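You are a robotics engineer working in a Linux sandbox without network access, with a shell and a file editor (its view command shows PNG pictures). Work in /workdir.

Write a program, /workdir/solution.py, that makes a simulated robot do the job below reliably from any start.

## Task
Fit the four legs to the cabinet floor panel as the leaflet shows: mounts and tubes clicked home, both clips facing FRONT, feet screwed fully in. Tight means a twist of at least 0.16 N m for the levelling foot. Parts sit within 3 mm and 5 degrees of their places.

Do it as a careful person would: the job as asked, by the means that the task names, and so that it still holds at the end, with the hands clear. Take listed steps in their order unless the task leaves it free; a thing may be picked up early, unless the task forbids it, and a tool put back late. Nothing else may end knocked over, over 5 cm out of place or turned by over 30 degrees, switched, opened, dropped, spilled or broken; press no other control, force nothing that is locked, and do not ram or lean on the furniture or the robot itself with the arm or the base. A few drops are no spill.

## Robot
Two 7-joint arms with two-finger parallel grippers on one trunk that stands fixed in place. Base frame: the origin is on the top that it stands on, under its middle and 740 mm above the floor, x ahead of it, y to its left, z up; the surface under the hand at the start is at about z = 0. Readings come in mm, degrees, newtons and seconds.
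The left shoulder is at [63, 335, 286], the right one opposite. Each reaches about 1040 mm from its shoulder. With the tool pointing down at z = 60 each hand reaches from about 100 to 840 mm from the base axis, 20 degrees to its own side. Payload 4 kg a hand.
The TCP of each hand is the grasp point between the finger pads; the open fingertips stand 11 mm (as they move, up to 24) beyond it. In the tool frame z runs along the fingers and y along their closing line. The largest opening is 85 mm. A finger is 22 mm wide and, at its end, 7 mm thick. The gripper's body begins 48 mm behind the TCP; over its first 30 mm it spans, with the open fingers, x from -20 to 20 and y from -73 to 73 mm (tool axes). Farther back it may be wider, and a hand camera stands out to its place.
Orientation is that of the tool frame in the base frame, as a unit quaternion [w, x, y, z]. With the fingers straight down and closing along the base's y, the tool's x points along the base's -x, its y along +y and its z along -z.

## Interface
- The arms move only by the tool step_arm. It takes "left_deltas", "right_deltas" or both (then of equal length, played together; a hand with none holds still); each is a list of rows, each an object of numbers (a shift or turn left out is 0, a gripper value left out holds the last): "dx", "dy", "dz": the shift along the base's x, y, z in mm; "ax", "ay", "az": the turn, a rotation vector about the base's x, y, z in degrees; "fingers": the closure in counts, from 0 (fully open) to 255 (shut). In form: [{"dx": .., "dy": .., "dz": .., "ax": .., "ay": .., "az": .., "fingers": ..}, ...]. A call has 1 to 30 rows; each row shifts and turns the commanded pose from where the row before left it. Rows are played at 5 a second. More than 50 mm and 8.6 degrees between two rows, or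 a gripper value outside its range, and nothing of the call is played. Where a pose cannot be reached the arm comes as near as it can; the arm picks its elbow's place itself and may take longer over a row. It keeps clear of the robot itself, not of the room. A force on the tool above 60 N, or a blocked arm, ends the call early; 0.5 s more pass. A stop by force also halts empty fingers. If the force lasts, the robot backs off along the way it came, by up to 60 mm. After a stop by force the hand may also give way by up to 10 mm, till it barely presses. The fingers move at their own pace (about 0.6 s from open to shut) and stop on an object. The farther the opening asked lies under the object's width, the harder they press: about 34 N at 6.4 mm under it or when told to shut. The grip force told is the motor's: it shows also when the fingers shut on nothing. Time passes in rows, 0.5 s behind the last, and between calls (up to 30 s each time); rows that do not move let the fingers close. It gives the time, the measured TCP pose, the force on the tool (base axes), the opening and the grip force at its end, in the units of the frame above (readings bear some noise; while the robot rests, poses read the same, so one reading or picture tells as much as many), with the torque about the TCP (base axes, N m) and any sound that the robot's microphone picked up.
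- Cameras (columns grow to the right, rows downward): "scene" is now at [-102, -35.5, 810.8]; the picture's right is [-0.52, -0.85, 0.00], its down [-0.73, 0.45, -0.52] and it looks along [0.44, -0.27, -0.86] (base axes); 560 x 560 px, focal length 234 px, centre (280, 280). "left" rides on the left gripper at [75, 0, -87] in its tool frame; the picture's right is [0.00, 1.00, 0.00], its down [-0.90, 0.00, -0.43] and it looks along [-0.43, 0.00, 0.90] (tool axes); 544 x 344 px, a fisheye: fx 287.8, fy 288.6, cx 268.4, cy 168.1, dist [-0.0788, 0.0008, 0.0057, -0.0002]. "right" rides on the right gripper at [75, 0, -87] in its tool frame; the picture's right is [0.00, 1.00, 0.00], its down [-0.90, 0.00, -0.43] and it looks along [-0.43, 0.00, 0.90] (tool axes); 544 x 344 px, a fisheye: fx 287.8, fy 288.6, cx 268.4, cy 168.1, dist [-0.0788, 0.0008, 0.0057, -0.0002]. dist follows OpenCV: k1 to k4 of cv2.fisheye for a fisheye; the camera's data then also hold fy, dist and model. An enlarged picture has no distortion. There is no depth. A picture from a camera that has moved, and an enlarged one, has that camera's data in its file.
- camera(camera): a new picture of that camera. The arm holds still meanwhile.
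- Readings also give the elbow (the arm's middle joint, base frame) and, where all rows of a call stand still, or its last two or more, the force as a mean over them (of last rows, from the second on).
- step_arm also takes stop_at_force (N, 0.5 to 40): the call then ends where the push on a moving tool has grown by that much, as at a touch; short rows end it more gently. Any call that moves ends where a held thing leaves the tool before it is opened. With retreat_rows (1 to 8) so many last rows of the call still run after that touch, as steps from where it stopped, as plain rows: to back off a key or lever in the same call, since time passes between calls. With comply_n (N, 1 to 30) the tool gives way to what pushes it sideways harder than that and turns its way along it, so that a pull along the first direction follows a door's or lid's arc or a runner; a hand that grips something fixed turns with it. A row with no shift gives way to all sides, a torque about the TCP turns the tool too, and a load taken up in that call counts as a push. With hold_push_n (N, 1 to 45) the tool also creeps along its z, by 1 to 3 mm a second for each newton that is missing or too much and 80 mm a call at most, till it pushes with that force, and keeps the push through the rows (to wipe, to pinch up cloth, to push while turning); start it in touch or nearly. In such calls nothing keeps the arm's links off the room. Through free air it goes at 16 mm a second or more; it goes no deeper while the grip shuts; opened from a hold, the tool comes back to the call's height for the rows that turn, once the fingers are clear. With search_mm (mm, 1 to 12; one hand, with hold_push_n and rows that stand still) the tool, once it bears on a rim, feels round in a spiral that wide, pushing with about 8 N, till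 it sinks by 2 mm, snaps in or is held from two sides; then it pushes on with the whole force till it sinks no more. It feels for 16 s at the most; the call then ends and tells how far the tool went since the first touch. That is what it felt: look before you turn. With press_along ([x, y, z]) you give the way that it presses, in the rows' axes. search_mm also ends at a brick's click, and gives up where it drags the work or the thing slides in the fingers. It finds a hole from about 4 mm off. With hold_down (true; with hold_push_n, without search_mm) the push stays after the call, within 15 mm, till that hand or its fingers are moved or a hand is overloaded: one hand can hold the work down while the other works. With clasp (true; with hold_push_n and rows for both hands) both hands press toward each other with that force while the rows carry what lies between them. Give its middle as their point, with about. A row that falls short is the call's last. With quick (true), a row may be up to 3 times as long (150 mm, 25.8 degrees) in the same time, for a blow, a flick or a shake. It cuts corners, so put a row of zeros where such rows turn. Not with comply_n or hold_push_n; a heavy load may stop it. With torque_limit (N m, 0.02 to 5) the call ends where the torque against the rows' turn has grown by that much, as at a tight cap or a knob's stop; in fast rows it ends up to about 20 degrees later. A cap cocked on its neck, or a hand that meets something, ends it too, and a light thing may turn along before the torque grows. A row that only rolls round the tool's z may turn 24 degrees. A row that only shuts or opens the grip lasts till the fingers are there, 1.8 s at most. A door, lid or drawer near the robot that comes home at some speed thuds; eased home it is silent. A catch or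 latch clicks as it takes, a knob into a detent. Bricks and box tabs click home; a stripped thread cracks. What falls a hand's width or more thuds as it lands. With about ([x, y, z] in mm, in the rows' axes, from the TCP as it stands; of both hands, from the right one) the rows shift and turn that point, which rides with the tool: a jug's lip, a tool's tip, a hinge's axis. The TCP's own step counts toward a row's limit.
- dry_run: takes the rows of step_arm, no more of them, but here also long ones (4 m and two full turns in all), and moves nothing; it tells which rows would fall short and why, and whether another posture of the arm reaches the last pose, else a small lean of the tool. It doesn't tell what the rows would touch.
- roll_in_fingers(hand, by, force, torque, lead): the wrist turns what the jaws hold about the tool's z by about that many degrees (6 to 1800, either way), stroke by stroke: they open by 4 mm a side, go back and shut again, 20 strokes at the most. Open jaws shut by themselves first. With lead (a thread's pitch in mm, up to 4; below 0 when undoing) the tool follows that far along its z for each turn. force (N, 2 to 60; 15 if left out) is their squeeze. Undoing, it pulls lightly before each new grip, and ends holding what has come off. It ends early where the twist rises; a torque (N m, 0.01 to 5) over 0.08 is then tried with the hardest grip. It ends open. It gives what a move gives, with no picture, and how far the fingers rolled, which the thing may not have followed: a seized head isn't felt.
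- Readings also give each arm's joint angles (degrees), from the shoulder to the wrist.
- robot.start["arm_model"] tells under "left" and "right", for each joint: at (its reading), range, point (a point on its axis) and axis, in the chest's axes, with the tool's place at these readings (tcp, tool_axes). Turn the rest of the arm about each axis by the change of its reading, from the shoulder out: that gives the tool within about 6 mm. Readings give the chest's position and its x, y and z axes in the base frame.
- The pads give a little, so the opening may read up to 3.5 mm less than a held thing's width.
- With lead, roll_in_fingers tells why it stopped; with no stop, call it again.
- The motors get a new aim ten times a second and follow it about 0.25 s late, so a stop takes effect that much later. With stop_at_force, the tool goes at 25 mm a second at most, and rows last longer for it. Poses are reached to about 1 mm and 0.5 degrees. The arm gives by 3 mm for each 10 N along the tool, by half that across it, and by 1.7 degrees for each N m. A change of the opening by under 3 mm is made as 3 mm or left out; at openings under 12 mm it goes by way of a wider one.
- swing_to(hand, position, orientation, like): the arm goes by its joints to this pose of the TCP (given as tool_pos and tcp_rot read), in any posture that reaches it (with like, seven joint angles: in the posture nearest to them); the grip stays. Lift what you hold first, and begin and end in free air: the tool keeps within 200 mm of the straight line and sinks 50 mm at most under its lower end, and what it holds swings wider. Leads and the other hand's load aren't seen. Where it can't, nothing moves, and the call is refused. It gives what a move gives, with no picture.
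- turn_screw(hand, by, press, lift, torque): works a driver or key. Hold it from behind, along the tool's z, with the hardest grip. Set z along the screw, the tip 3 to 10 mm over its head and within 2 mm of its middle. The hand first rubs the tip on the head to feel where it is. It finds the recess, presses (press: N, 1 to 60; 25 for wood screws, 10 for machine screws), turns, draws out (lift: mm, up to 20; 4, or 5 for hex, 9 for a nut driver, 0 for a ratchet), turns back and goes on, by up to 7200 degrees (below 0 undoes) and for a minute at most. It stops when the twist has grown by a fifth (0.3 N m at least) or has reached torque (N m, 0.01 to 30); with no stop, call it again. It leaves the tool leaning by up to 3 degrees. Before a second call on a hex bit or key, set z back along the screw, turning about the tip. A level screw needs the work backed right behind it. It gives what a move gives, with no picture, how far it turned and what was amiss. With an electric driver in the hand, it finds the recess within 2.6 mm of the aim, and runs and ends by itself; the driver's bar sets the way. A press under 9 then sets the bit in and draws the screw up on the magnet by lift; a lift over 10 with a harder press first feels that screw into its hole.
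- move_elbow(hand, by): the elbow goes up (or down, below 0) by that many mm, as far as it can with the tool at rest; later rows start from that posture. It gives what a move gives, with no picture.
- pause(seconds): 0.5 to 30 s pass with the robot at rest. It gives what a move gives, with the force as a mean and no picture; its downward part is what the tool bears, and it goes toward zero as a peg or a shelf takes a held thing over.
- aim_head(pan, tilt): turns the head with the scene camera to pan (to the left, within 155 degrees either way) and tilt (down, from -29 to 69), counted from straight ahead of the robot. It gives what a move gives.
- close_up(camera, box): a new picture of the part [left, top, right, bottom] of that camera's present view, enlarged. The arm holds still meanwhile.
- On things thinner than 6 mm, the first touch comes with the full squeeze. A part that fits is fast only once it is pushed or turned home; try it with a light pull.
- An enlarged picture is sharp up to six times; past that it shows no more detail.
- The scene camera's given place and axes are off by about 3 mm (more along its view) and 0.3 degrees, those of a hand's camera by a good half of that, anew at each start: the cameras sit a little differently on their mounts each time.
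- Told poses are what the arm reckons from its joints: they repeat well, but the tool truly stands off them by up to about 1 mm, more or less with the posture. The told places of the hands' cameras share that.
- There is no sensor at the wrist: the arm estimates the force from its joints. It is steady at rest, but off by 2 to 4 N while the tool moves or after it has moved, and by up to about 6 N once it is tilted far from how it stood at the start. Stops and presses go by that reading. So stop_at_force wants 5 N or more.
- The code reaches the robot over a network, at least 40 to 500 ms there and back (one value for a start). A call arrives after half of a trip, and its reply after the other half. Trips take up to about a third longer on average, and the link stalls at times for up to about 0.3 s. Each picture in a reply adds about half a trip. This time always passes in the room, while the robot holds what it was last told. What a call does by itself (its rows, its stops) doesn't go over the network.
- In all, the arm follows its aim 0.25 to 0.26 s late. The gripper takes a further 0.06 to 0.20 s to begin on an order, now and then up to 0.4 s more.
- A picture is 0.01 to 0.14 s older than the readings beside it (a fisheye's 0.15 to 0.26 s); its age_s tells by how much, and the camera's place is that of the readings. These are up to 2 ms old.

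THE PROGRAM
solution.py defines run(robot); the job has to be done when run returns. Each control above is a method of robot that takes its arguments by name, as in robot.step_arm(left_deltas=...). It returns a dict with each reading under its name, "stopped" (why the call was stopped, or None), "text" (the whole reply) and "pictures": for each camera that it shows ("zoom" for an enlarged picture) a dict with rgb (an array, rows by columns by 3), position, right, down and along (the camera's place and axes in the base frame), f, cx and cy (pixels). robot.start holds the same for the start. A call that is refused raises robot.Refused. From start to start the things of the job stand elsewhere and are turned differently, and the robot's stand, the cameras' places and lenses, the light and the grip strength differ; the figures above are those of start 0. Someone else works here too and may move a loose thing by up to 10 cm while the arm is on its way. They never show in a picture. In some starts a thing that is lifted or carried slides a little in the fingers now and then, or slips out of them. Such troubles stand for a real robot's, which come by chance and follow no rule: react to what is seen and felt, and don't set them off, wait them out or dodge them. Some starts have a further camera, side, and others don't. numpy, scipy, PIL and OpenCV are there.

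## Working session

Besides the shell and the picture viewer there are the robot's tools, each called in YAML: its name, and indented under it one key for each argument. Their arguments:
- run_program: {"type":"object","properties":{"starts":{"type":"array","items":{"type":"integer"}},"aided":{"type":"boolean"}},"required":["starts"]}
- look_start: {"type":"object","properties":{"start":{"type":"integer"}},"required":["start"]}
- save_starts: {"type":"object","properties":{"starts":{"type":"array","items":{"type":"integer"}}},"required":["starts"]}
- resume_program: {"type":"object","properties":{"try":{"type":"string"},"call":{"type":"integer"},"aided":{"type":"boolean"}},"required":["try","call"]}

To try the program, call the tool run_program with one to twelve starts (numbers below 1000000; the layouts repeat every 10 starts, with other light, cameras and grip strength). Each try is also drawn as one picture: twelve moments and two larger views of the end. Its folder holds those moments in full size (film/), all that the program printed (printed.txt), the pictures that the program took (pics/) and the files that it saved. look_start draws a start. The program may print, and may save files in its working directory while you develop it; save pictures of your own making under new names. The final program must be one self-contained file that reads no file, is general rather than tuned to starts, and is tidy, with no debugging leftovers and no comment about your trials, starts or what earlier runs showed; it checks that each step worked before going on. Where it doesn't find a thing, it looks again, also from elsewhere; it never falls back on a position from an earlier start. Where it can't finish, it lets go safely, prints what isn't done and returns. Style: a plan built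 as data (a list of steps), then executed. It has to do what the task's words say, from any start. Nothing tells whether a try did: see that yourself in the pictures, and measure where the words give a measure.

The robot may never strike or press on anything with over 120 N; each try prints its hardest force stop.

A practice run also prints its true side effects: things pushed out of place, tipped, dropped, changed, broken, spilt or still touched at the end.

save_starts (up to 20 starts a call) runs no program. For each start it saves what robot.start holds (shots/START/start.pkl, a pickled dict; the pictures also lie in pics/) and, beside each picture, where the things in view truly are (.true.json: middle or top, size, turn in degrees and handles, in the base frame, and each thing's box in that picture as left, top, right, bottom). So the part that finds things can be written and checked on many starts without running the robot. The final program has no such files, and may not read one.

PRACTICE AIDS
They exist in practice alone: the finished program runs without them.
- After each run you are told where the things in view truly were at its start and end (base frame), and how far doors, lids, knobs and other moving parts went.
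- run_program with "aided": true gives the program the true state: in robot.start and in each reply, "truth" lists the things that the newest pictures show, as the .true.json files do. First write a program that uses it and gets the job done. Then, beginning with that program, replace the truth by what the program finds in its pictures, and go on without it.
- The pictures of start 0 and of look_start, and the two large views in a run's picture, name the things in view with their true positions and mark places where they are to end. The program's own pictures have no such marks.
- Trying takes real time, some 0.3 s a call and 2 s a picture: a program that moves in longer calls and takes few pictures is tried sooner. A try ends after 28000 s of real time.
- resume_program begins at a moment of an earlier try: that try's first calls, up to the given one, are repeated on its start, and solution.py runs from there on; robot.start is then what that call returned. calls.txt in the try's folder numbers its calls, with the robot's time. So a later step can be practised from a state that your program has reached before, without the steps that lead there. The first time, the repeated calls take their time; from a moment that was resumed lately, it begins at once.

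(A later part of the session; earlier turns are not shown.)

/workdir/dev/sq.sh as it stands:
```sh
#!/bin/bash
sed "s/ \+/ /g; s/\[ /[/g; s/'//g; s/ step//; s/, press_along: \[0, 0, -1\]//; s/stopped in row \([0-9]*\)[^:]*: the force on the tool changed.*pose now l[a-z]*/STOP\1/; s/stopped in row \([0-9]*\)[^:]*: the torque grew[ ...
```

run_program:
  starts: [10,11,12,13,14,15,16,17,18,19]
  aided: true

```text
start 10: the program ran to its end; ended at 705 s after 305 calls; force stops 0; side effects: none; picture: runs/041_start10/film.png
truly, at the start (base frame, mm): toe kick clip middle [449.0, -88.0, 14.0], turned -73.0 degrees; toe kick clip middle [540.0, -42.0, 14.0], turned -130.0 degrees; leg mount middle [299.0, -49.0, 28.0], turned 25.0 degrees; leg tube middle [439.0, -572.0, 55.0], turned -91.0 degrees; levelling foot middle [570.0, -625.0, 22.0], turned -86.0 degrees; leg mount middle [266.0, 24.0, 28.0], turned 25.0 degrees; leg tube middle [359.0, -570.0, 55.0], turned -91.0 degrees; levelling foot middle [20.0, -577.0, 22.0], turned 55.0 degrees; leg mount middle [195.0, -96.0, 28.0], turned 25.0 degrees; leg tube middle [279.0, -568.0, 55.0], turned -91.0 degrees; levelling foot middle [278.0, -648.0, 30.0], turned -91.0 degrees; leg mount middle [162.0, -24.0, 28.0], turned 25.0 degrees; leg tube middle [199.0, -567.0, 55.0], turned -91.0 degrees; levelling foot middle [108.0, -489.0, 22.0], turned -23.0 degrees; drilled block middle [318.0, -609.0, 15.0], turned -91.0 degrees; drilled board middle [231.0, -36.0, 10.0], turned -65.0 degrees
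truly, at the end (base frame, mm): toe kick clip middle [241.0, -236.0, 62.0], turned -89.0 degrees; toe kick clip middle [440.0, 37.0, 23.0], turned 83.0 degrees; leg mount middle [406.0, -425.0, 28.0], turned -90.0 degrees; leg tube middle [406.0, -425.0, 73.0], turned -90.0 degrees; levelling foot middle [570.0, -625.0, 22.0], turned -86.0 degrees; leg mount middle [406.0, -235.0, 28.0], turned -89.0 degrees; leg tube middle [406.0, -235.0, 73.0], turned -89.0 degrees; levelling foot middle [20.0, -577.0, 22.0], turned 55.0 degrees; leg mount middle [246.0, -236.0, 28.0], turned 90.0 degrees; leg tube middle [246.0, -426.0, 73.0], turned -89.0 degrees; levelling foot middle [278.0, -648.0, 30.0], turned -91.0 degrees; leg mount middle [246.0, -426.0, 28.0], turned 90.0 degrees; leg tube middle [246.0, -236.0, 73.0], turned 1.0 degrees; levelling foot middle [108.0, -489.0, 22.0], turned -23.0 degrees; leaflet middle [603.0, 553.0, 133.0], turned -90.0 degrees; drilled block middle [318.0, -609.0, 15.0], turned -91.0 degrees
> mount way [ 198. -107.  116.]
click the front right mount home: the mount slipped out of the fingers
> tube way [ 251. -501.  202.]
click the front left tube home: the tube slipped out of the fingers
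> clip way [394. -82. 110.]
slide the front left clip on: no free way for the right hand
slide the front right clip on: no free way for the right hand
slide the front right clip on: no free way for the left hand
Not done: slide the front right clip on; set the b
sim 609 real 724 calls 305 sssssstss

start 11: the program ran to its end; ended at 1540 s after 615 calls; force stops 0; side effects: door leaflet tipped; door leaflet was pushed out of place; picture: runs/041_start11/film.png
truly, at the start (base frame, mm): toe kick clip middle [443.0, 50.0, 14.0], turned -88.0 degrees; toe kick clip middle [567.0, 95.0, 14.0], turned -99.0 degrees; leg mount middle [338.0, 97.0, 28.0], turned 32.0 degrees; leg tube middle [479.0, -389.0, 55.0], turned -85.0 degrees; levelling foot middle [568.0, -456.0, 22.0], turned 107.0 degrees; leg mount middle [296.0, 165.0, 28.0], turned 32.0 degrees; leg tube middle [399.0, -397.0, 55.0], turned -85.0 degrees; levelling foot middle [407.0, -476.0, 30.0], turned -85.0 degrees; leg mount middle [241.0, 37.0, 28.0], turned 32.0 degrees; leg tube middle [320.0, -404.0, 55.0], turned -85.0 degrees; levelling foot middle [327.0, -484.0, 30.0], turned -85.0 degrees; leg mount middle [199.0, 106.0, 28.0], turned 32.0 degrees; leg tube middle [240.0, -412.0, 55.0], turned -85.0 degrees; levelling foot middle [124.0, -470.0, 22.0], turned 44.0 degrees; leaflet middle [654.0, -180.0, 133.0], turned -90.0 degrees; drilled block middle [363.0, -440.0, 15.0], turned -85.0 degrees
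truly, at the end (base frame, mm): toe kick clip middle [292.0, -275.0, 62.0], turned -89.0 degrees; toe kick clip middle [292.0, -86.0, 62.0], turned -89.0 degrees; leg mount middle [296.0, -85.0, 28.0], turned -90.0 degrees; leg tube middle [457.0, -275.0, 73.0], turned -89.0 degrees; levelling foot middle [457.0, -275.0, 131.0], turned 128.0 degrees; leg mount middle [297.0, -275.0, 28.0], turned -90.0 degrees; leg tube middle [297.0, -275.0, 73.0], turned 0.0 degrees; levelling foot middle [296.0, -85.0, 131.0], turned -12.0 degrees; leg mount middle [456.0, -85.0, 28.0], turned -90.0 degrees; leg tube middle [456.0, -85.0, 73.0], turned -90.0 degrees; levelling foot middle [456.0, -85.0, 131.0], turned -27.0 degrees; leg mount middle [457.0, -275.0, 28.0], turned -89.0 degrees; leg tube middle [296.0, -85.0, 73.0], turned 0.0 degrees; levelling foot middle [297.0, -275.0, 131.0], turned 119.0 degrees; beaded slat middle [245.0, 388.0, 15.0], turned -89.0 degrees; beaded slat middle [315.0, 386.0, 15.0], turned -91.0 degrees
truly, parts that move: palm sander switch turns from 0 (shut) to 50 (open) degrees: -0 at the start, -0 to -0 on the way, -0 at the end; sander pad turns from 0 (shut) to 360 (open) degrees: -0 at the start, -0 to -0 on the way, -0 at the end
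> mount way [277.  54. 159.]
click the back right mount home: the mount slipped out of the fingers
click the back right mount home: the mount had to be laid down another way
> tube lift [ 399. -396.  119.]
click the back right tube home: the tube in the fingers could not be made out
click the back right tube home: the tube did not go home
click the back right tube home: the left hand fell short of its goal
click the front right tube home: the tube did not go home
click the front right tube home: the tube has to be gripped anew
> clip way [ 330. -207.  158.]
slide the front right clip on: no free way for the right hand
slide the front right clip on: no free way for the left hand
> foot lift [ 326. -484.   80.]
set the back left foot in: the foot slipped out of the fingers
set the back right foot in: the foot was not where it had been seen
All four legs are fitted.
sim 1540 real 1141 calls 615 stssssssst

start 12: the program ran to its end; ended at 1354 s after 578 calls; force stops 0; side effects: none; picture: runs/041_start12/film.png
truly, at the start (base frame, mm): toe kick clip middle [474.0, 140.0, 14.0], turned -79.0 degrees; toe kick clip middle [538.0, 237.0, 14.0], turned -77.0 degrees; leg mount middle [376.0, 174.0, 28.0], turned -2.0 degrees; leg tube middle [456.0, -325.0, 55.0], turned -96.0 degrees; levelling foot middle [589.0, -361.0, 22.0], turned 108.0 degrees; leg mount middle [379.0, 253.0, 28.0], turned -2.0 degrees; leg tube middle [377.0, -316.0, 55.0], turned -96.0 degrees; levelling foot middle [368.0, -396.0, 30.0], turned -96.0 degrees; leg mount middle [262.0, 178.0, 28.0], turned -2.0 degrees; leg tube middle [297.0, -308.0, 55.0], turned -96.0 degrees; levelling foot middle [289.0, -388.0, 30.0], turned -96.0 degrees; leg mount middle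 [265.0, 258.0, 28.0], turned -2.0 degrees; leg tube middle [218.0, -300.0, 55.0], turned -96.0 degrees; levelling foot middle [209.0, -379.0, 30.0], turned -96.0 degrees; cabinet floor panel middle [370.0, -80.0, 10.0], turned -90.0 degrees; leaflet middle [642.0, -34.0, 133.0], turned -91.0 degrees
truly, at the end (base frame, mm): toe kick clip middle [290.0, -176.0, 62.0], turned -89.0 degrees; toe kick clip middle [290.0, 15.0, 62.0], turned -90.0 degrees; leg mount middle [455.0, -176.0, 28.0], turned -90.0 degrees; leg tube middle [295.0, -176.0, 73.0], turned -180.0 degrees; levelling foot middle [456.0, 14.0, 131.0], turned 152.0 degrees; leg mount middle [295.0, -176.0, 28.0], turned 90.0 degrees; leg tube middle [455.0, -176.0, 73.0], turned -89.0 degrees; levelling foot middle [455.0, -176.0, 131.0], turned -66.0 degrees; leg mount middle [456.0, 14.0, 28.0], turned -90.0 degrees; leg tube middle [296.0, 14.0, 73.0], turned -91.0 degrees; levelling foot middle [296.0, 14.0, 131.0], turned -6.0 degrees; leg mount middle [296.0, 14.0, 28.0], turned -90.0 degrees; leg tube middle [456.0, 14.0, 73.0], turned -90.0 degrees; levelling foot middle [295.0, -176.0, 131.0], turned -51.0 degrees; beaded slat middle [245.0, 488.0, 15.0], turned -89.0 degrees; beaded slat middle [315.0, 486.0, 15.0], turned -91.0 degrees
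truly, parts that move: power box reset button slides from 0 (shut) to 3 (open) mm: -0 at the start, -0 to -0 on the way, -0 at the end; power box test button slides from 0 (shut) to 3 (open) mm: -0 at the start, -0 to -0 on the way, -0 at the end; palm sander switch turns from 0 (shut) to 50 (open) degrees: -0 at the start, -0 to -0 on the way, -0 at the end; sander pad turns from 0 (shut) to 360 (open) degrees: -0 at the start, -0 to -0 on the way, -0 at the end
> mount lift [376. 173.  76.]
click the back right mount home: the mount slipped out of the fingers
> tube lift [ 457. -324.  119.]
click the back right tube home: the tube in the fingers could not be made out
click the back right tube home: the tube did not go home
click the back right tube home: the tube has to be gripped anew
> clip lift [481. 142.  56.]
slide the front left clip on: the clip slipped out of the fingers
slide the front right clip on: the clip did not go home
> foot way [287. -21. 194.]
set the front left foot in: the foot slipped out of the fingers
All four legs are fitted.
sim 1354 real 1145 calls 578 ssssssss

start 13: the program ran to its end; ended at 942 s after 383 calls; force stops 0; side effects: none; picture: runs/041_start13/film.png
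truly, at the start (base frame, mm): toe kick clip middle [368.0, 25.0, 14.0], turned -92.0 degrees; toe kick clip middle [479.0, 79.0, 14.0], turned -83.0 degrees; leg mount middle [260.0, 24.0, 28.0], turned 14.0 degrees; leg tube middle [439.0, -442.0, 55.0], turned -88.0 degrees; levelling foot middle [118.0, -430.0, 22.0], turned 83.0 degrees; leg mount middle [240.0, 102.0, 28.0], turned 14.0 degrees; leg tube middle [359.0, -445.0, 55.0], turned -88.0 degrees; levelling foot middle [571.0, -541.0, 22.0], turned 175.0 degrees; leg mount middle [149.0, -4.0, 28.0], turned 14.0 degrees; leg tube middle [279.0, -448.0, 55.0], turned -88.0 degrees; levelling foot middle [99.0, -525.0, 22.0], turned 123.0 degrees; leg mount middle [129.0, 73.0, 28.0], turned 14.0 degrees; leg tube middle [199.0, -450.0, 55.0], turned -88.0 degrees; levelling foot middle [425.0, -565.0, 22.0], turned -26.0 degrees; leaflet middle [604.0, -230.0, 133.0], turned -90.0 degrees; drilled block middle [320.0, -486.0, 15.0], turned -88.0 degrees
truly, at the end (base frame, mm): toe kick clip middle [368.0, 25.0, 14.0], turned -92.0 degrees; toe kick clip middle [479.0, 79.0, 14.0], turned -83.0 degrees; leg mount middle [246.0, -325.0, 28.0], turned -90.0 degrees; leg tube middle [304.0, -169.0, 36.0], turned -30.0 degrees; levelling foot middle [118.0, -430.0, 22.0], turned 83.0 degrees; leg mount middle [406.0, -135.0, 28.0], turned -90.0 degrees; leg tube middle [406.0, -135.0, 73.0], turned -90.0 degrees; levelling foot middle [571.0, -541.0, 22.0], turned 175.0 degrees; leg mount middle [246.0, -135.0, 28.0], turned -90.0 degrees; leg tube middle [406.0, -325.0, 73.0], turned -90.0 degrees; levelling foot middle [99.0, -525.0, 22.0], turned 123.0 degrees; leg mount middle [406.0, -325.0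, 28.0], turned -90.0 degrees; leg tube middle [246.0, -135.0, 73.0], turned 0.0 degrees; levelling foot middle [425.0, -565.0, 22.0], turned -26.0 degrees; cabinet floor panel middle [321.0, -230.0, 10.0], turned -90.0 degrees; leaflet middle [604.0, -230.0, 133.0], turned -90.0 degrees
> mount way [ 407. -235.  165.]
click the back right mount home: the mount slipped out of the fingers
click the back right mount home: the fingers missed the mount
click the front left mount home: the fingers missed the mount
click the front right mount home: the mount had to be laid down another way
> tube lift [ 438. -442.  113.]
click the back right tube home: the tube did not go home
click the back right tube home: the tube in the fingers could not be made out
click the back right tube home: the left arm was stopped on its way: out of reach
click the front right tube home: the tube cannot be reached
Not done: click the front right tube home; slide t
sim 942 real 785 calls 383 stssssss

start 14: the program ran to its end; ended at 783 s after 308 calls; force stops 0; side effects: none; picture: runs/041_start14/film.png
truly, at the start (base frame, mm): toe kick clip middle [382.0, -143.0, 14.0], turned -96.0 degrees; toe kick clip middle [482.0, -86.0, 14.0], turned -99.0 degrees; leg mount middle [288.0, -129.0, 28.0], turned 4.0 degrees; leg tube middle [409.0, -622.0, 55.0], turned -93.0 degrees; levelling foot middle [404.0, -702.0, 30.0], turned -93.0 degrees; leg mount middle [282.0, -49.0, 28.0], turned 4.0 degrees; leg tube middle [329.0, -617.0, 55.0], turned -93.0 degrees; levelling foot middle [-1.0, -607.0, 22.0], turned 75.0 degrees; leg mount middle [174.0, -137.0, 28.0], turned 4.0 degrees; leg tube middle [249.0, -613.0, 55.0], turned -93.0 degrees; levelling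 foot middle [91.0, -638.0, 22.0], turned -178.0 degrees; leg mount middle [168.0, -57.0, 28.0], turned 4.0 degrees; leg tube middle [169.0, -608.0, 55.0], turned -93.0 degrees; levelling foot middle [18.0, -439.0, 22.0], turned -1.0 degrees; cup hinge middle [431.0, 138.0, 42.0], turned -93.0 degrees; drilled block middle [287.0, -655.0, 15.0], turned -93.0 degrees
truly, at the end (base frame, mm): toe kick clip middle [381.0, -161.0, 14.0], turned -76.0 degrees; toe kick clip middle [482.0, -86.0, 14.0], turned -99.0 degrees; leg mount middle [196.0, -475.0, 28.0], turned -90.0 degrees; leg tube middle [356.0, -475.0, 73.0], turned -89.0 degrees; levelling foot middle [404.0, -702.0, 30.0], turned -93.0 degrees; leg mount middle [356.0, -475.0, 28.0], turned -90.0 degrees; leg tube middle [284.0, -446.0, 36.0], turned 92.0 degrees; levelling foot middle [-1.0, -607.0, 22.0], turned 75.0 degrees; leg mount middle [196.0, -285.0, 28.0], turned 90.0 degrees; leg tube middle [356.0, -285.0, 73.0], turned 0.0 degrees; levelling foot middle [91.0, -638.0, 22.0], turned -178.0 degrees; leg mount middle [356.0, -285.0, 28.0], turned -90.0 degrees; leg tube middle [196.0, -285.0, 73.0], turned 90.0 degrees; levelling foot middle [18.0, -439.0, 22.0], turned -1.0 degrees; beaded slat middle [145.0, 188.0, 15.0], turned -89.0 degrees; leaflet middle [577.0, 490.0, 133.0], turned -84.0 degrees
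> mount way [ 361. -154.  164.]
click the back right mount home: the mount slipped out of the fingers
> tube way [ 231. -311.  159.]
click the front left tube home: the right arm was stopped on its way: out of reach
click the front right tube home: the right arm was stopped on its way: out of reach
click the front right tube home: no free way for the right hand
Not done: click the front right tube home; slide t
sim 783 real 674 calls 308 ssssssts

start 15: the program ran to its end; ended at 302 s after 135 calls; force stops 0; side effects: none; picture: runs/041_start15/film.png
truly, at the start (base frame, mm): toe kick clip middle [456.0, 72.0, 14.0], turned -113.0 degrees; toe kick clip middle [383.0, 143.0, 14.0], turned -86.0 degrees; leg mount middle [229.0, 88.0, 28.0], turned 1.0 degrees; leg tube middle [453.0, -359.0, 55.0], turned -91.0 degrees; levelling foot middle [575.0, -415.0, 22.0], turned 121.0 degrees; leg mount middle [228.0, 168.0, 28.0], turned 1.0 degrees; leg tube middle [373.0, -358.0, 55.0], turned -91.0 degrees; levelling foot middle [373.0, -480.0, 22.0], turned -106.0 degrees; leg mount middle [115.0, 87.0, 28.0], turned 1.0 degrees; leg tube middle [293.0, -356.0, 55.0], turned -91.0 degrees; levelling foot middle [138.0, -186.0, 22.0], turned 87.0 degrees; leg mount middle [114.0, 167.0, 28.0], turned 1.0 degrees; leg tube middle [213.0, -355.0, 55.0], turned -91.0 degrees; levelling foot middle [74.0, -455.0, 22.0], turned 129.0 degrees; cabinet floor panel middle [320.0, -130.0, 10.0], turned -90.0 degrees; leaflet middle [604.0, -130.0, 133.0], turned -90.0 degrees
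truly, at the end (base frame, mm): toe kick clip middle [456.0, 72.0, 14.0], turned -113.0 degrees; toe kick clip middle [383.0, 143.0, 14.0], turned -86.0 degrees; leg mount middle [405.0, -225.0, 28.0], turned -90.0 degrees; leg tube middle [453.0, -359.0, 55.0], turned -91.0 degrees; levelling foot middle [575.0, -415.0, 22.0], turned 121.0 degrees; leg mount middle [405.0, -35.0, 28.0], turned -90.0 degrees; leg tube middle [373.0, -358.0, 55.0], turned -91.0 degrees; levelling foot middle [373.0, -480.0, 22.0], turned -106.0 degrees; leg mount middle [329.0, -236.0, 38.0], turned -54.0 degrees; leg tube middle [293.0, -356.0, 55.0], turned -91.0 degrees; levelling foot middle [138.0, -186.0, 22.0], turned 87.0 degrees; leg mount middle [245.0, -35.0, 28.0], turned -90.0 degrees; leg tube middle [213.0, -355.0, 55.0], turned -91.0 degrees; levelling foot middle [74.0, -455.0, 22.0], turned 129.0 degrees; cabinet floor panel middle [320.0, -130.0, 10.0], turned -90.0 degrees; drilled board middle [171.0, 127.0, 10.0], turned -89.0 degrees
> mount way [ 367. -223.   84.]
click the back right mount home: the mount slipped out of the fingers
click the back right mount home: the mount cannot be reached
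click the front left mount home: the mount slipped out of the fingers
click the front right mount home: the mount cannot be reached
Not done: click the front right mount home; click 
sim 302 real 265 calls 135 sss

start 16: the program ran to its end; ended at 934 s after 413 calls; force stops 0; side effects: none; picture: runs/041_start16/film.png
truly, at the start (base frame, mm): toe kick clip middle [469.0, 60.0, 14.0], turned -80.0 degrees; toe kick clip middle [498.0, 155.0, 14.0], turned -118.0 degrees; leg mount middle [357.0, 103.0, 28.0], turned 19.0 degrees; leg tube middle [495.0, -390.0, 55.0], turned -88.0 degrees; levelling foot middle [548.0, -471.0, 22.0], turned 100.0 degrees; leg mount middle [331.0, 178.0, 28.0], turned 19.0 degrees; leg tube middle [415.0, -393.0, 55.0], turned -88.0 degrees; levelling foot middle [418.0, -473.0, 30.0], turned -88.0 degrees; leg mount middle [249.0, 65.0, 28.0], turned 19.0 degrees; leg tube middle [335.0, -396.0, 55.0], turned -88.0 degrees; levelling foot middle [338.0, -476.0, 30.0], turned -88.0 degrees; leg mount middle [223.0, 141.0, 28.0], turned 19.0 degrees; leg tube middle [255.0, -399.0, 55.0], turned -88.0 degrees; levelling foot middle [77.0, -453.0, 22.0], turned 134.0 degrees; leaflet middle [650.0, -187.0, 133.0], turned -90.0 degrees; drilled block middle [377.0, -435.0, 15.0], turned -88.0 degrees
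truly, at the end (base frame, mm): toe kick clip middle [291.0, -85.0, 62.0], turned -94.0 degrees; toe kick clip middle [292.0, -275.0, 62.0], turned -89.0 degrees; leg mount middle [297.0, -275.0, 28.0], turned 90.0 degrees; leg tube middle [456.0, -85.0, 73.0], turned -89.0 degrees; levelling foot middle [457.0, -275.0, 131.0], turned 124.0 degrees; leg mount middle [456.0, -85.0, 28.0], turned -90.0 degrees; leg tube middle [457.0, -275.0, 73.0], turned -90.0 degrees; levelling foot middle [456.0, -85.0, 131.0], turned -27.0 degrees; leg mount middle [296.0, -85.0, 28.0], turned -90.0 degrees; leg tube middle [296.0, -85.0, 73.0], turned 0.0 degrees; levelling foot middle [296.0, -275.0, 131.0], turned -110.0 degrees; leg mount middle [457.0, -275.0, 28.0], turned -90.0 degrees; leg tube middle [297.0, -275.0, 73.0], turned -89.0 degrees; levelling foot middle [296.0, -85.0, 131.0], turned -46.0 degrees; beaded slat middle [245.0, 388.0, 15.0], turned -89.0 degrees; beaded slat middle [315.0, 386.0, 15.0], turned -91.0 degrees
> mount way [411. -27. 115.]
click the back left mount home: the mount slipped out of the fingers
> tube lift [ 495. -389.  113.]
click the back left tube home: the tube did not go home
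click the back left tube home: the tube in the fingers could not be made out
click the back left tube home: the tube has to be gripped anew
> clip way [410.   1. 115.]
slide the front right clip on: the clip slipped out of the fingers
set the back right foot in: the foot was not where it had been seen
> foot way [ 266. -102.  195.]
set the front left foot in: the foot slipped out of the fingers
set the front left foot in: no free way for the right hand
All four legs are fitted.
sim 934 real 676 calls 413 ssssssss

start 17: the program ran to its end; ended at 720 s after 317 calls; force stops 0; side effects: none; picture: runs/041_start17/film.png
truly, at the start (base frame, mm): toe kick clip middle [452.0, -99.0, 14.0], turned -72.0 degrees; toe kick clip middle [459.0, -4.0, 14.0], turned -116.0 degrees; leg mount middle [345.0, -85.0, 28.0], turned 2.0 degrees; leg tube middle [449.0, -555.0, 55.0], turned -93.0 degrees; levelling foot middle [557.0, -594.0, 22.0], turned -124.0 degrees; leg mount middle [342.0, -5.0, 28.0], turned 2.0 degrees; leg tube middle [369.0, -551.0, 55.0], turned -93.0 degrees; levelling foot middle [58.0, -569.0, 22.0], turned -65.0 degrees; leg mount middle [231.0, -90.0, 28.0], turned 2.0 degrees; leg tube middle [289.0, -547.0, 55.0], turned -93.0 degrees; levelling foot middle [119.0, -655.0, 22.0], turned -158.0 degrees; leg mount middle [228.0, -10.0, 28.0], turned 2.0 degrees; leg tube middle [210.0, -543.0, 55.0], turned -93.0 degrees; levelling foot middle [80.0, -463.0, 22.0], turned 180.0 degrees; drilled board middle [286.0, -47.0, 10.0], turned -88.0 degrees; drilled block middle [327.0, -589.0, 15.0], turned -93.0 degrees
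truly, at the end (base frame, mm): toe kick clip middle [452.0, -99.0, 14.0], turned -72.0 degrees; toe kick clip middle [459.0, -4.0, 14.0], turned -116.0 degrees; leg mount middle [406.0, -426.0, 28.0], turned -90.0 degrees; leg tube middle [406.0, -236.0, 73.0], turned -90.0 degrees; levelling foot middle [557.0, -594.0, 22.0], turned -124.0 degrees; leg mount middle [406.0, -236.0, 28.0], turned -90.0 degrees; leg tube middle [410.0, -317.0, 38.0], turned -11.0 degrees; levelling foot middle [58.0, -569.0, 22.0], turned -65.0 degrees; leg mount middle [246.0, -236.0, 28.0], turned 90.0 degrees; leg tube middle [406.0, -426.0, 73.0], turned -90.0 degrees; levelling foot middle [119.0, -655.0, 22.0], turned -158.0 degrees; leg mount middle [246.0, -426.0, 28.0], turned -90.0 degrees; leg tube middle [246.0, -236.0, 73.0], turned 0.0 degrees; levelling foot middle [80.0, -463.0, 22.0], turned 180.0 degrees; beaded slat middle [195.0, 238.0, 15.0], turned -89.0 degrees; leaflet middle [603.0, 553.0, 133.0], turned -90.0 degrees
> mount way [ 213. -220.  115.]
click the front left mount home: the mount slipped out of the fingers
> tube way [ 402. -364.  200.]
click the back left tube home: the right arm was stopped on its way: out of reach
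click the front right tube home: the right arm was stopped on its way: out of reach
click the front right tube home: no free way for the right hand
Not done: click the front right tube home; slide t
sim 720 real 635 calls 317 sssssss

start 18: the program ran to its end; ended at 1011 s after 441 calls; force stops 0; side effects: none; picture: runs/041_start18/film.png
truly, at the start (base frame, mm): toe kick clip middle [433.0, 50.0, 14.0], turned -97.0 degrees; toe kick clip middle [592.0, 126.0, 14.0], turned -73.0 degrees; leg mount middle [312.0, 76.0, 28.0], turned 4.0 degrees; leg tube middle [490.0, -402.0, 55.0], turned -90.0 degrees; levelling foot middle [580.0, -506.0, 22.0], turned 127.0 degrees; leg mount middle [306.0, 155.0, 28.0], turned 4.0 degrees; leg tube middle [410.0, -401.0, 55.0], turned -90.0 degrees; levelling foot middle [410.0, -481.0, 30.0], turned -90.0 degrees; leg mount middle [198.0, 67.0, 28.0], turned 4.0 degrees; leg tube middle [330.0, -401.0, 55.0], turned -90.0 degrees; levelling foot middle [330.0, -481.0, 30.0], turned -90.0 degrees; leg mount middle [192.0, 147.0, 28.0], turned 4.0 degrees; leg tube middle [250.0, -401.0, 55.0], turned -90.0 degrees; levelling foot middle [169.0, -418.0, 22.0], turned -164.0 degrees; drilled block middle [370.0, -441.0, 15.0], turned -90.0 degrees; leaflet middle [654.0, -180.0, 133.0], turned -90.0 degrees
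truly, at the end (base frame, mm): toe kick clip middle [292.0, -85.0, 62.0], turned -89.0 degrees; toe kick clip middle [291.0, -276.0, 62.0], turned -90.0 degrees; leg mount middle [296.0, -86.0, 28.0], turned 90.0 degrees; leg tube middle [456.0, -85.0, 73.0], turned -90.0 degrees; levelling foot middle [456.0, -85.0, 131.0], turned 173.0 degrees; leg mount middle [456.0, -85.0, 28.0], turned -90.0 degrees; leg tube middle [457.0, -275.0, 73.0], turned -90.0 degrees; levelling foot middle [296.0, -86.0, 131.0], turned -5.0 degrees; leg mount middle [297.0, -276.0, 28.0], turned 90.0 degrees; leg tube middle [296.0, -86.0, 73.0], turned 0.0 degrees; levelling foot middle [457.0, -275.0, 131.0], turned -60.0 degrees; leg mount middle [457.0, -275.0, 28.0], turned -90.0 degrees; leg tube middle [297.0, -276.0, 73.0], turned 0.0 degrees; levelling foot middle [297.0, -276.0, 131.0], turned -120.0 degrees; beaded slat middle [245.0, 388.0, 15.0], turned -89.0 degrees; beaded slat middle [315.0, 386.0, 15.0], turned -91.0 degrees
truly, parts that move: palm sander switch turns from 0 (shut) to 50 (open) degrees: -0 at the start, -0 to -0 on the way, -0 at the end
> mount lift [312.  75.  75.]
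click the front left mount home: the mount slipped out of the fingers
click the front left mount home: the fingers missed the mount
click the front right mount home: the mount slipped out of the fingers
click the front right mount home: the mount had to be laid down another way
> tube way [ 409. -401.  199.]
click the back right tube home: the tube slipped out of the fingers
> clip lift [597. 128.  56.]
slide the front right clip on: the clip slipped out of the fingers
> foot lift [ 410. -481.   99.]
set the front left foot in: the foot slipped out of the fingers
set the front right foot in: the foot was not where it had been seen
All four legs are fitted.
sim 1011 real 750 calls 441 ssstsssss

start 19: the program ran to its end; ended at 2167 s after 674 calls; force stops 0; side effects: door leaflet tipped; door leaflet was pushed out of place; picture: runs/041_start19/film.png
truly, at the start (base frame, mm): toe kick clip middle [398.0, -269.0, 14.0], turned -96.0 degrees; toe kick clip middle [464.0, -186.0, 14.0], turned -77.0 degrees; leg mount middle [238.0, -237.0, 28.0], turned -6.0 degrees; leg tube middle [390.0, -702.0, 55.0], turned -90.0 degrees; levelling foot middle [495.0, -775.0, 22.0], turned -43.0 degrees; leg mount middle [246.0, -157.0, 28.0], turned -6.0 degrees; leg tube middle [310.0, -702.0, 55.0], turned -90.0 degrees; levelling foot middle [71.0, -468.0, 22.0], turned -124.0 degrees; leg mount middle [125.0, -225.0, 28.0], turned -6.0 degrees; leg tube middle [230.0, -702.0, 55.0], turned -90.0 degrees; levelling foot middle [-3.0, -640.0, 22.0], turned -100.0 degrees; leg mount middle [133.0, -146.0, 28.0], turned -6.0 degrees; leg tube middle [150.0, -702.0, 55.0], turned -90.0 degrees; levelling foot middle [31.0, -772.0, 22.0],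 turned 102.0 degrees; battery pack middle [830.0, 20.0, 297.0], turned -130.0 degrees; bench driver middle [837.0, -170.0, 299.0], turned 0.0 degrees
truly, at the end (base frame, mm): toe kick clip middle [190.0, -385.0, 62.0], turned -89.0 degrees; toe kick clip middle [443.0, -192.0, 23.0], turned -81.0 degrees; leg mount middle [356.0, -575.0, 28.0], turned -90.0 degrees; leg tube middle [356.0, -575.0, 73.0], turned -90.0 degrees; levelling foot middle [495.0, -775.0, 22.0], turned -43.0 degrees; leg mount middle [356.0, -385.0, 28.0], turned -90.0 degrees; leg tube middle [196.0, -575.0, 73.0], turned 0.0 degrees; levelling foot middle [71.0, -468.0, 22.0], turned -124.0 degrees; leg mount middle [196.0, -385.0, 28.0], turned -90.0 degrees; leg tube middle [356.0, -385.0, 73.0], turned 0.0 degrees; levelling foot middle [-3.0, -640.0, 22.0], turned -100.0 degrees; leg mount middle [196.0, -575.0, 28.0], turned -90.0 degrees; leg tube middle [196.0, -385.0, 73.0], turned 0.0 degrees; levelling foot middle [31.0, -772.0, 22.0], turned 102.0 degrees; cup hinge middle [431.0, 38.0, 42.0], turned -93.0 degrees; beaded slat middle [355.0, 86.0, 15.0], turned -91.0 degrees
truly, parts that move: moisture meter power button slides from 0 (shut) to 3 (open) mm: -0 at the start, -0 to -0 on the way, -0 at the end; line laser switch turns from 0 (shut) to 50 (open) degrees: -0 at the start, -0 to -0 on the way, -0 at the end
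> mount way [ 245. -528.  162.]
click the front right mount home: the mount slipped out of the fingers
> tube lift [ 230. -702.  118.]
click the back left tube home: the tube in the fingers could not be made out
click the back left tube home: the tube has to be gripped anew
> clip way [ 453. -218.  191.]
slide the front left clip on: the clip slipped out of the fingers
slide the front left clip on: the clip had to be laid down another way
slide the front right clip on: no clip was found
Not done: slide the front right clip on; set the b
sim 2166 real 1883 calls 674 ssstssssst
```

```bash
cd /workdir/runs; ls 041_start10 | head -8; for s in 10 ; do grep -A14 "INJECT clip" 041_start$s/log.txt | ../dev/sq.sh 220; done; echo; grep -A14 "INJECT tube" 041_start14/log.txt | ../dev/sq.sh 220
```

```text
calls.txt
f110.pkl
f188.pkl
f246.pkl
f249.pkl
f253.pkl
f254.pkl
f275.pkl
 492.6 INJECT clip way [393.7 -82.1 109.8]
 493.7 #241 l 2 [393.9 -82.1 109.4 -24.6 -7.6 0.2] F [0.8 -1.4 -1.5] T [0.18, 0.12, 0.09] w 49.9 0 J 51 37 -2 93 7 43 -34 
 495.0 #242 l 1 [393.9 -82.1 109.4 -24.6 -7.6 0.2] F [0.9 -1.5 -1.4] T [0.18, 0.13, 0.08] w 0.0 33 J 51 37 -2 93 7 43 -34 
 496.7 #243 l 5 [393.7 -82.4 139.7 -24.6 -7.6 0.2] F [1. -1.7 -2.3] T [0.16, 0.02, -0.04] w 0.0 33 J 51 34 -2 91 7 47 -33 
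 496.7 LOOK_ROUND clip 
 498.6 #244 l 1 [393.6 -82.3 139.2 -24.6 -7.6 0.2] F [0.9 -1.6 -2.3] T [0.16, 0.01, -0.05] w 85.1 0 J 51 35 -2 91 7 47 -33 
 500.4 #245 l 6 [411. -79.3 262.3 -0.1 -15.2 -0.1] F [-0.2 -2.8 -1.1] T [0.36, -0.15, 0.23] w 85.1 0 J 60 27 7 81 10 63 -58 clip(448,-90,14)-73/0
 500.4 finds clip 4s
 507.2 #247 l 21 [322.2 -127.2 248.3 -150.1 -0.1 0.4] F [1.1 -0.5 -1.4] T [0.04, 0.2, 0.15] w 85.1 0 J 41 36 -34 72 20 76 75 
 508.8 #248 move l 0 {hand: left, by: 16.09} [322.2 -127.2 248. -150.1 -0.1 0.3] F [0.9 -0.4 -1.9] T [-0.01, 0.08, 0.11] w 85.1 0 J 51 33 -15 73 8 74 83 
 508.8 finds clip 8s
 518.5 #250 l 27 [271.7 542. 330.6 45. 0.1 -0.3] F [1.1 -1.7 -1.3] T [0.16, 0.18, 0.05] w 85.1 0 J -6 -2 37 104 1 77 0 
 521.3 #251 swin l 0 {hand: left} [272.1 541.9 330.6 44.9 0.2 -0.3] F [0.6 -1.3 -1. ] T [0.13, 0.17, 0.14] w 85.1 0 J -38 -1 6 103 0 77 0 
 521.3 finds clip 12s
 521.3 finds clip 16s [-8. -14. 21.]/90

 421.0 INJECT tube way [231.2 -310.7 159.2]
 422.2 #184 r 2 [231.5 -310.7 160.5 46.2 37.7 -0. ] F [-0.8 1.7 0. ] T [-0.16, -0.16, 0.2] w 42.3 0 J 2 28 -33 122 21 73 -4 ount(196,-285,28)90/0
 423.6 #185 r 1 [231.5 -310.7 160.4 46.2 37.6 0.1] F [-0.7 1.6 0.1] T [-0.15, -0.14, 0.18] w 0.0 31 J 2 28 -33 122 21 73 -4 ount(196,-285,28)90/0
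 425.4 #186 r 5 [231.6 -310.6 190.4 46.1 37.7 -0.1] F [-1.4 2. 0.1] T [-0.26, -0.26, 0.16] w 0.0 31 J 0 24 -34 120 19 78 -1 ount(196,-285,28)90/0
 425.4 LOOK_ROUND tube 
 427.0 #187 r 1 [231.5 -310.6 190.2 46.2 37.6 0.1] F [-1.5 2.2 -0.1] T [-0.28, -0.26, 0.18] w 85.1 0 J 0 24 -34 120 19 78 -1 ount(196,-285,28)90/0
 429.4 #188 r 8 [273.9 -236.9 245.3 60.3 -0.1 -0.1] F [-1.1 0.6 -0.3] T [-0.16, -0.21, -0.05] w 85.1 0 J -15 -6 -34 123 -4 61 43 
 429.4 finds tube 5s [266. -462. 17.]/90
 434.6 #190 r 9 [265.1 -461.9 177.4 60.1 -15. -0. ] F [-0.2 1.1 -0.1] T [-0.17, -0.11, -0.12] w 85.1 0 J -60 6 -10 130 -16 50 121 tube(284,-446,36)92/90
 440.0 #192 r 21 [267. -503.2 171.9 -90.2 0. 0.2] F [-0.7 0.8 0.1] T [-0.13, -0.21, -0.08] w 85.1 0 J -34 6 6 128 -1 44 -48 
 440.0 locate tube [266. -462. 16.9] -> [266.9 -443.9 -8.6] lean 174 s 0.35 8s tube(284,-446,36)92/90
 446.4 #194 r 8 [291.6 -369.8 245.4 -45.2 0.1 -0.3] F [-1.5 0.6 1. ] T [-0.15, -0.28, 0.03] w 85.1 0 J -19 -5 -8 123 0 61 -34 
 446.4 finds tube 5s
 452.2 #196 r 12 [60.3 -630.1 329.1 -90. 0.2 0.4] F [0.3 -0.2 0.4] T [0.04, -0.07, 0.01] w 85.1 0 J -53 -2 35 104 0 77 0 foot(91,-638,22)-178/0
 454.5 #197 swin r 0 {hand: right} [60.5 -630.4 328.7 -90. 0.2 0.3] F [-0.5 0.7 -0.1] T [-0.15, -0.15, -0.01] w 85.1 0 J -69 -1 20 103 0 77 0 foot(91,-638,22)-178/0
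```

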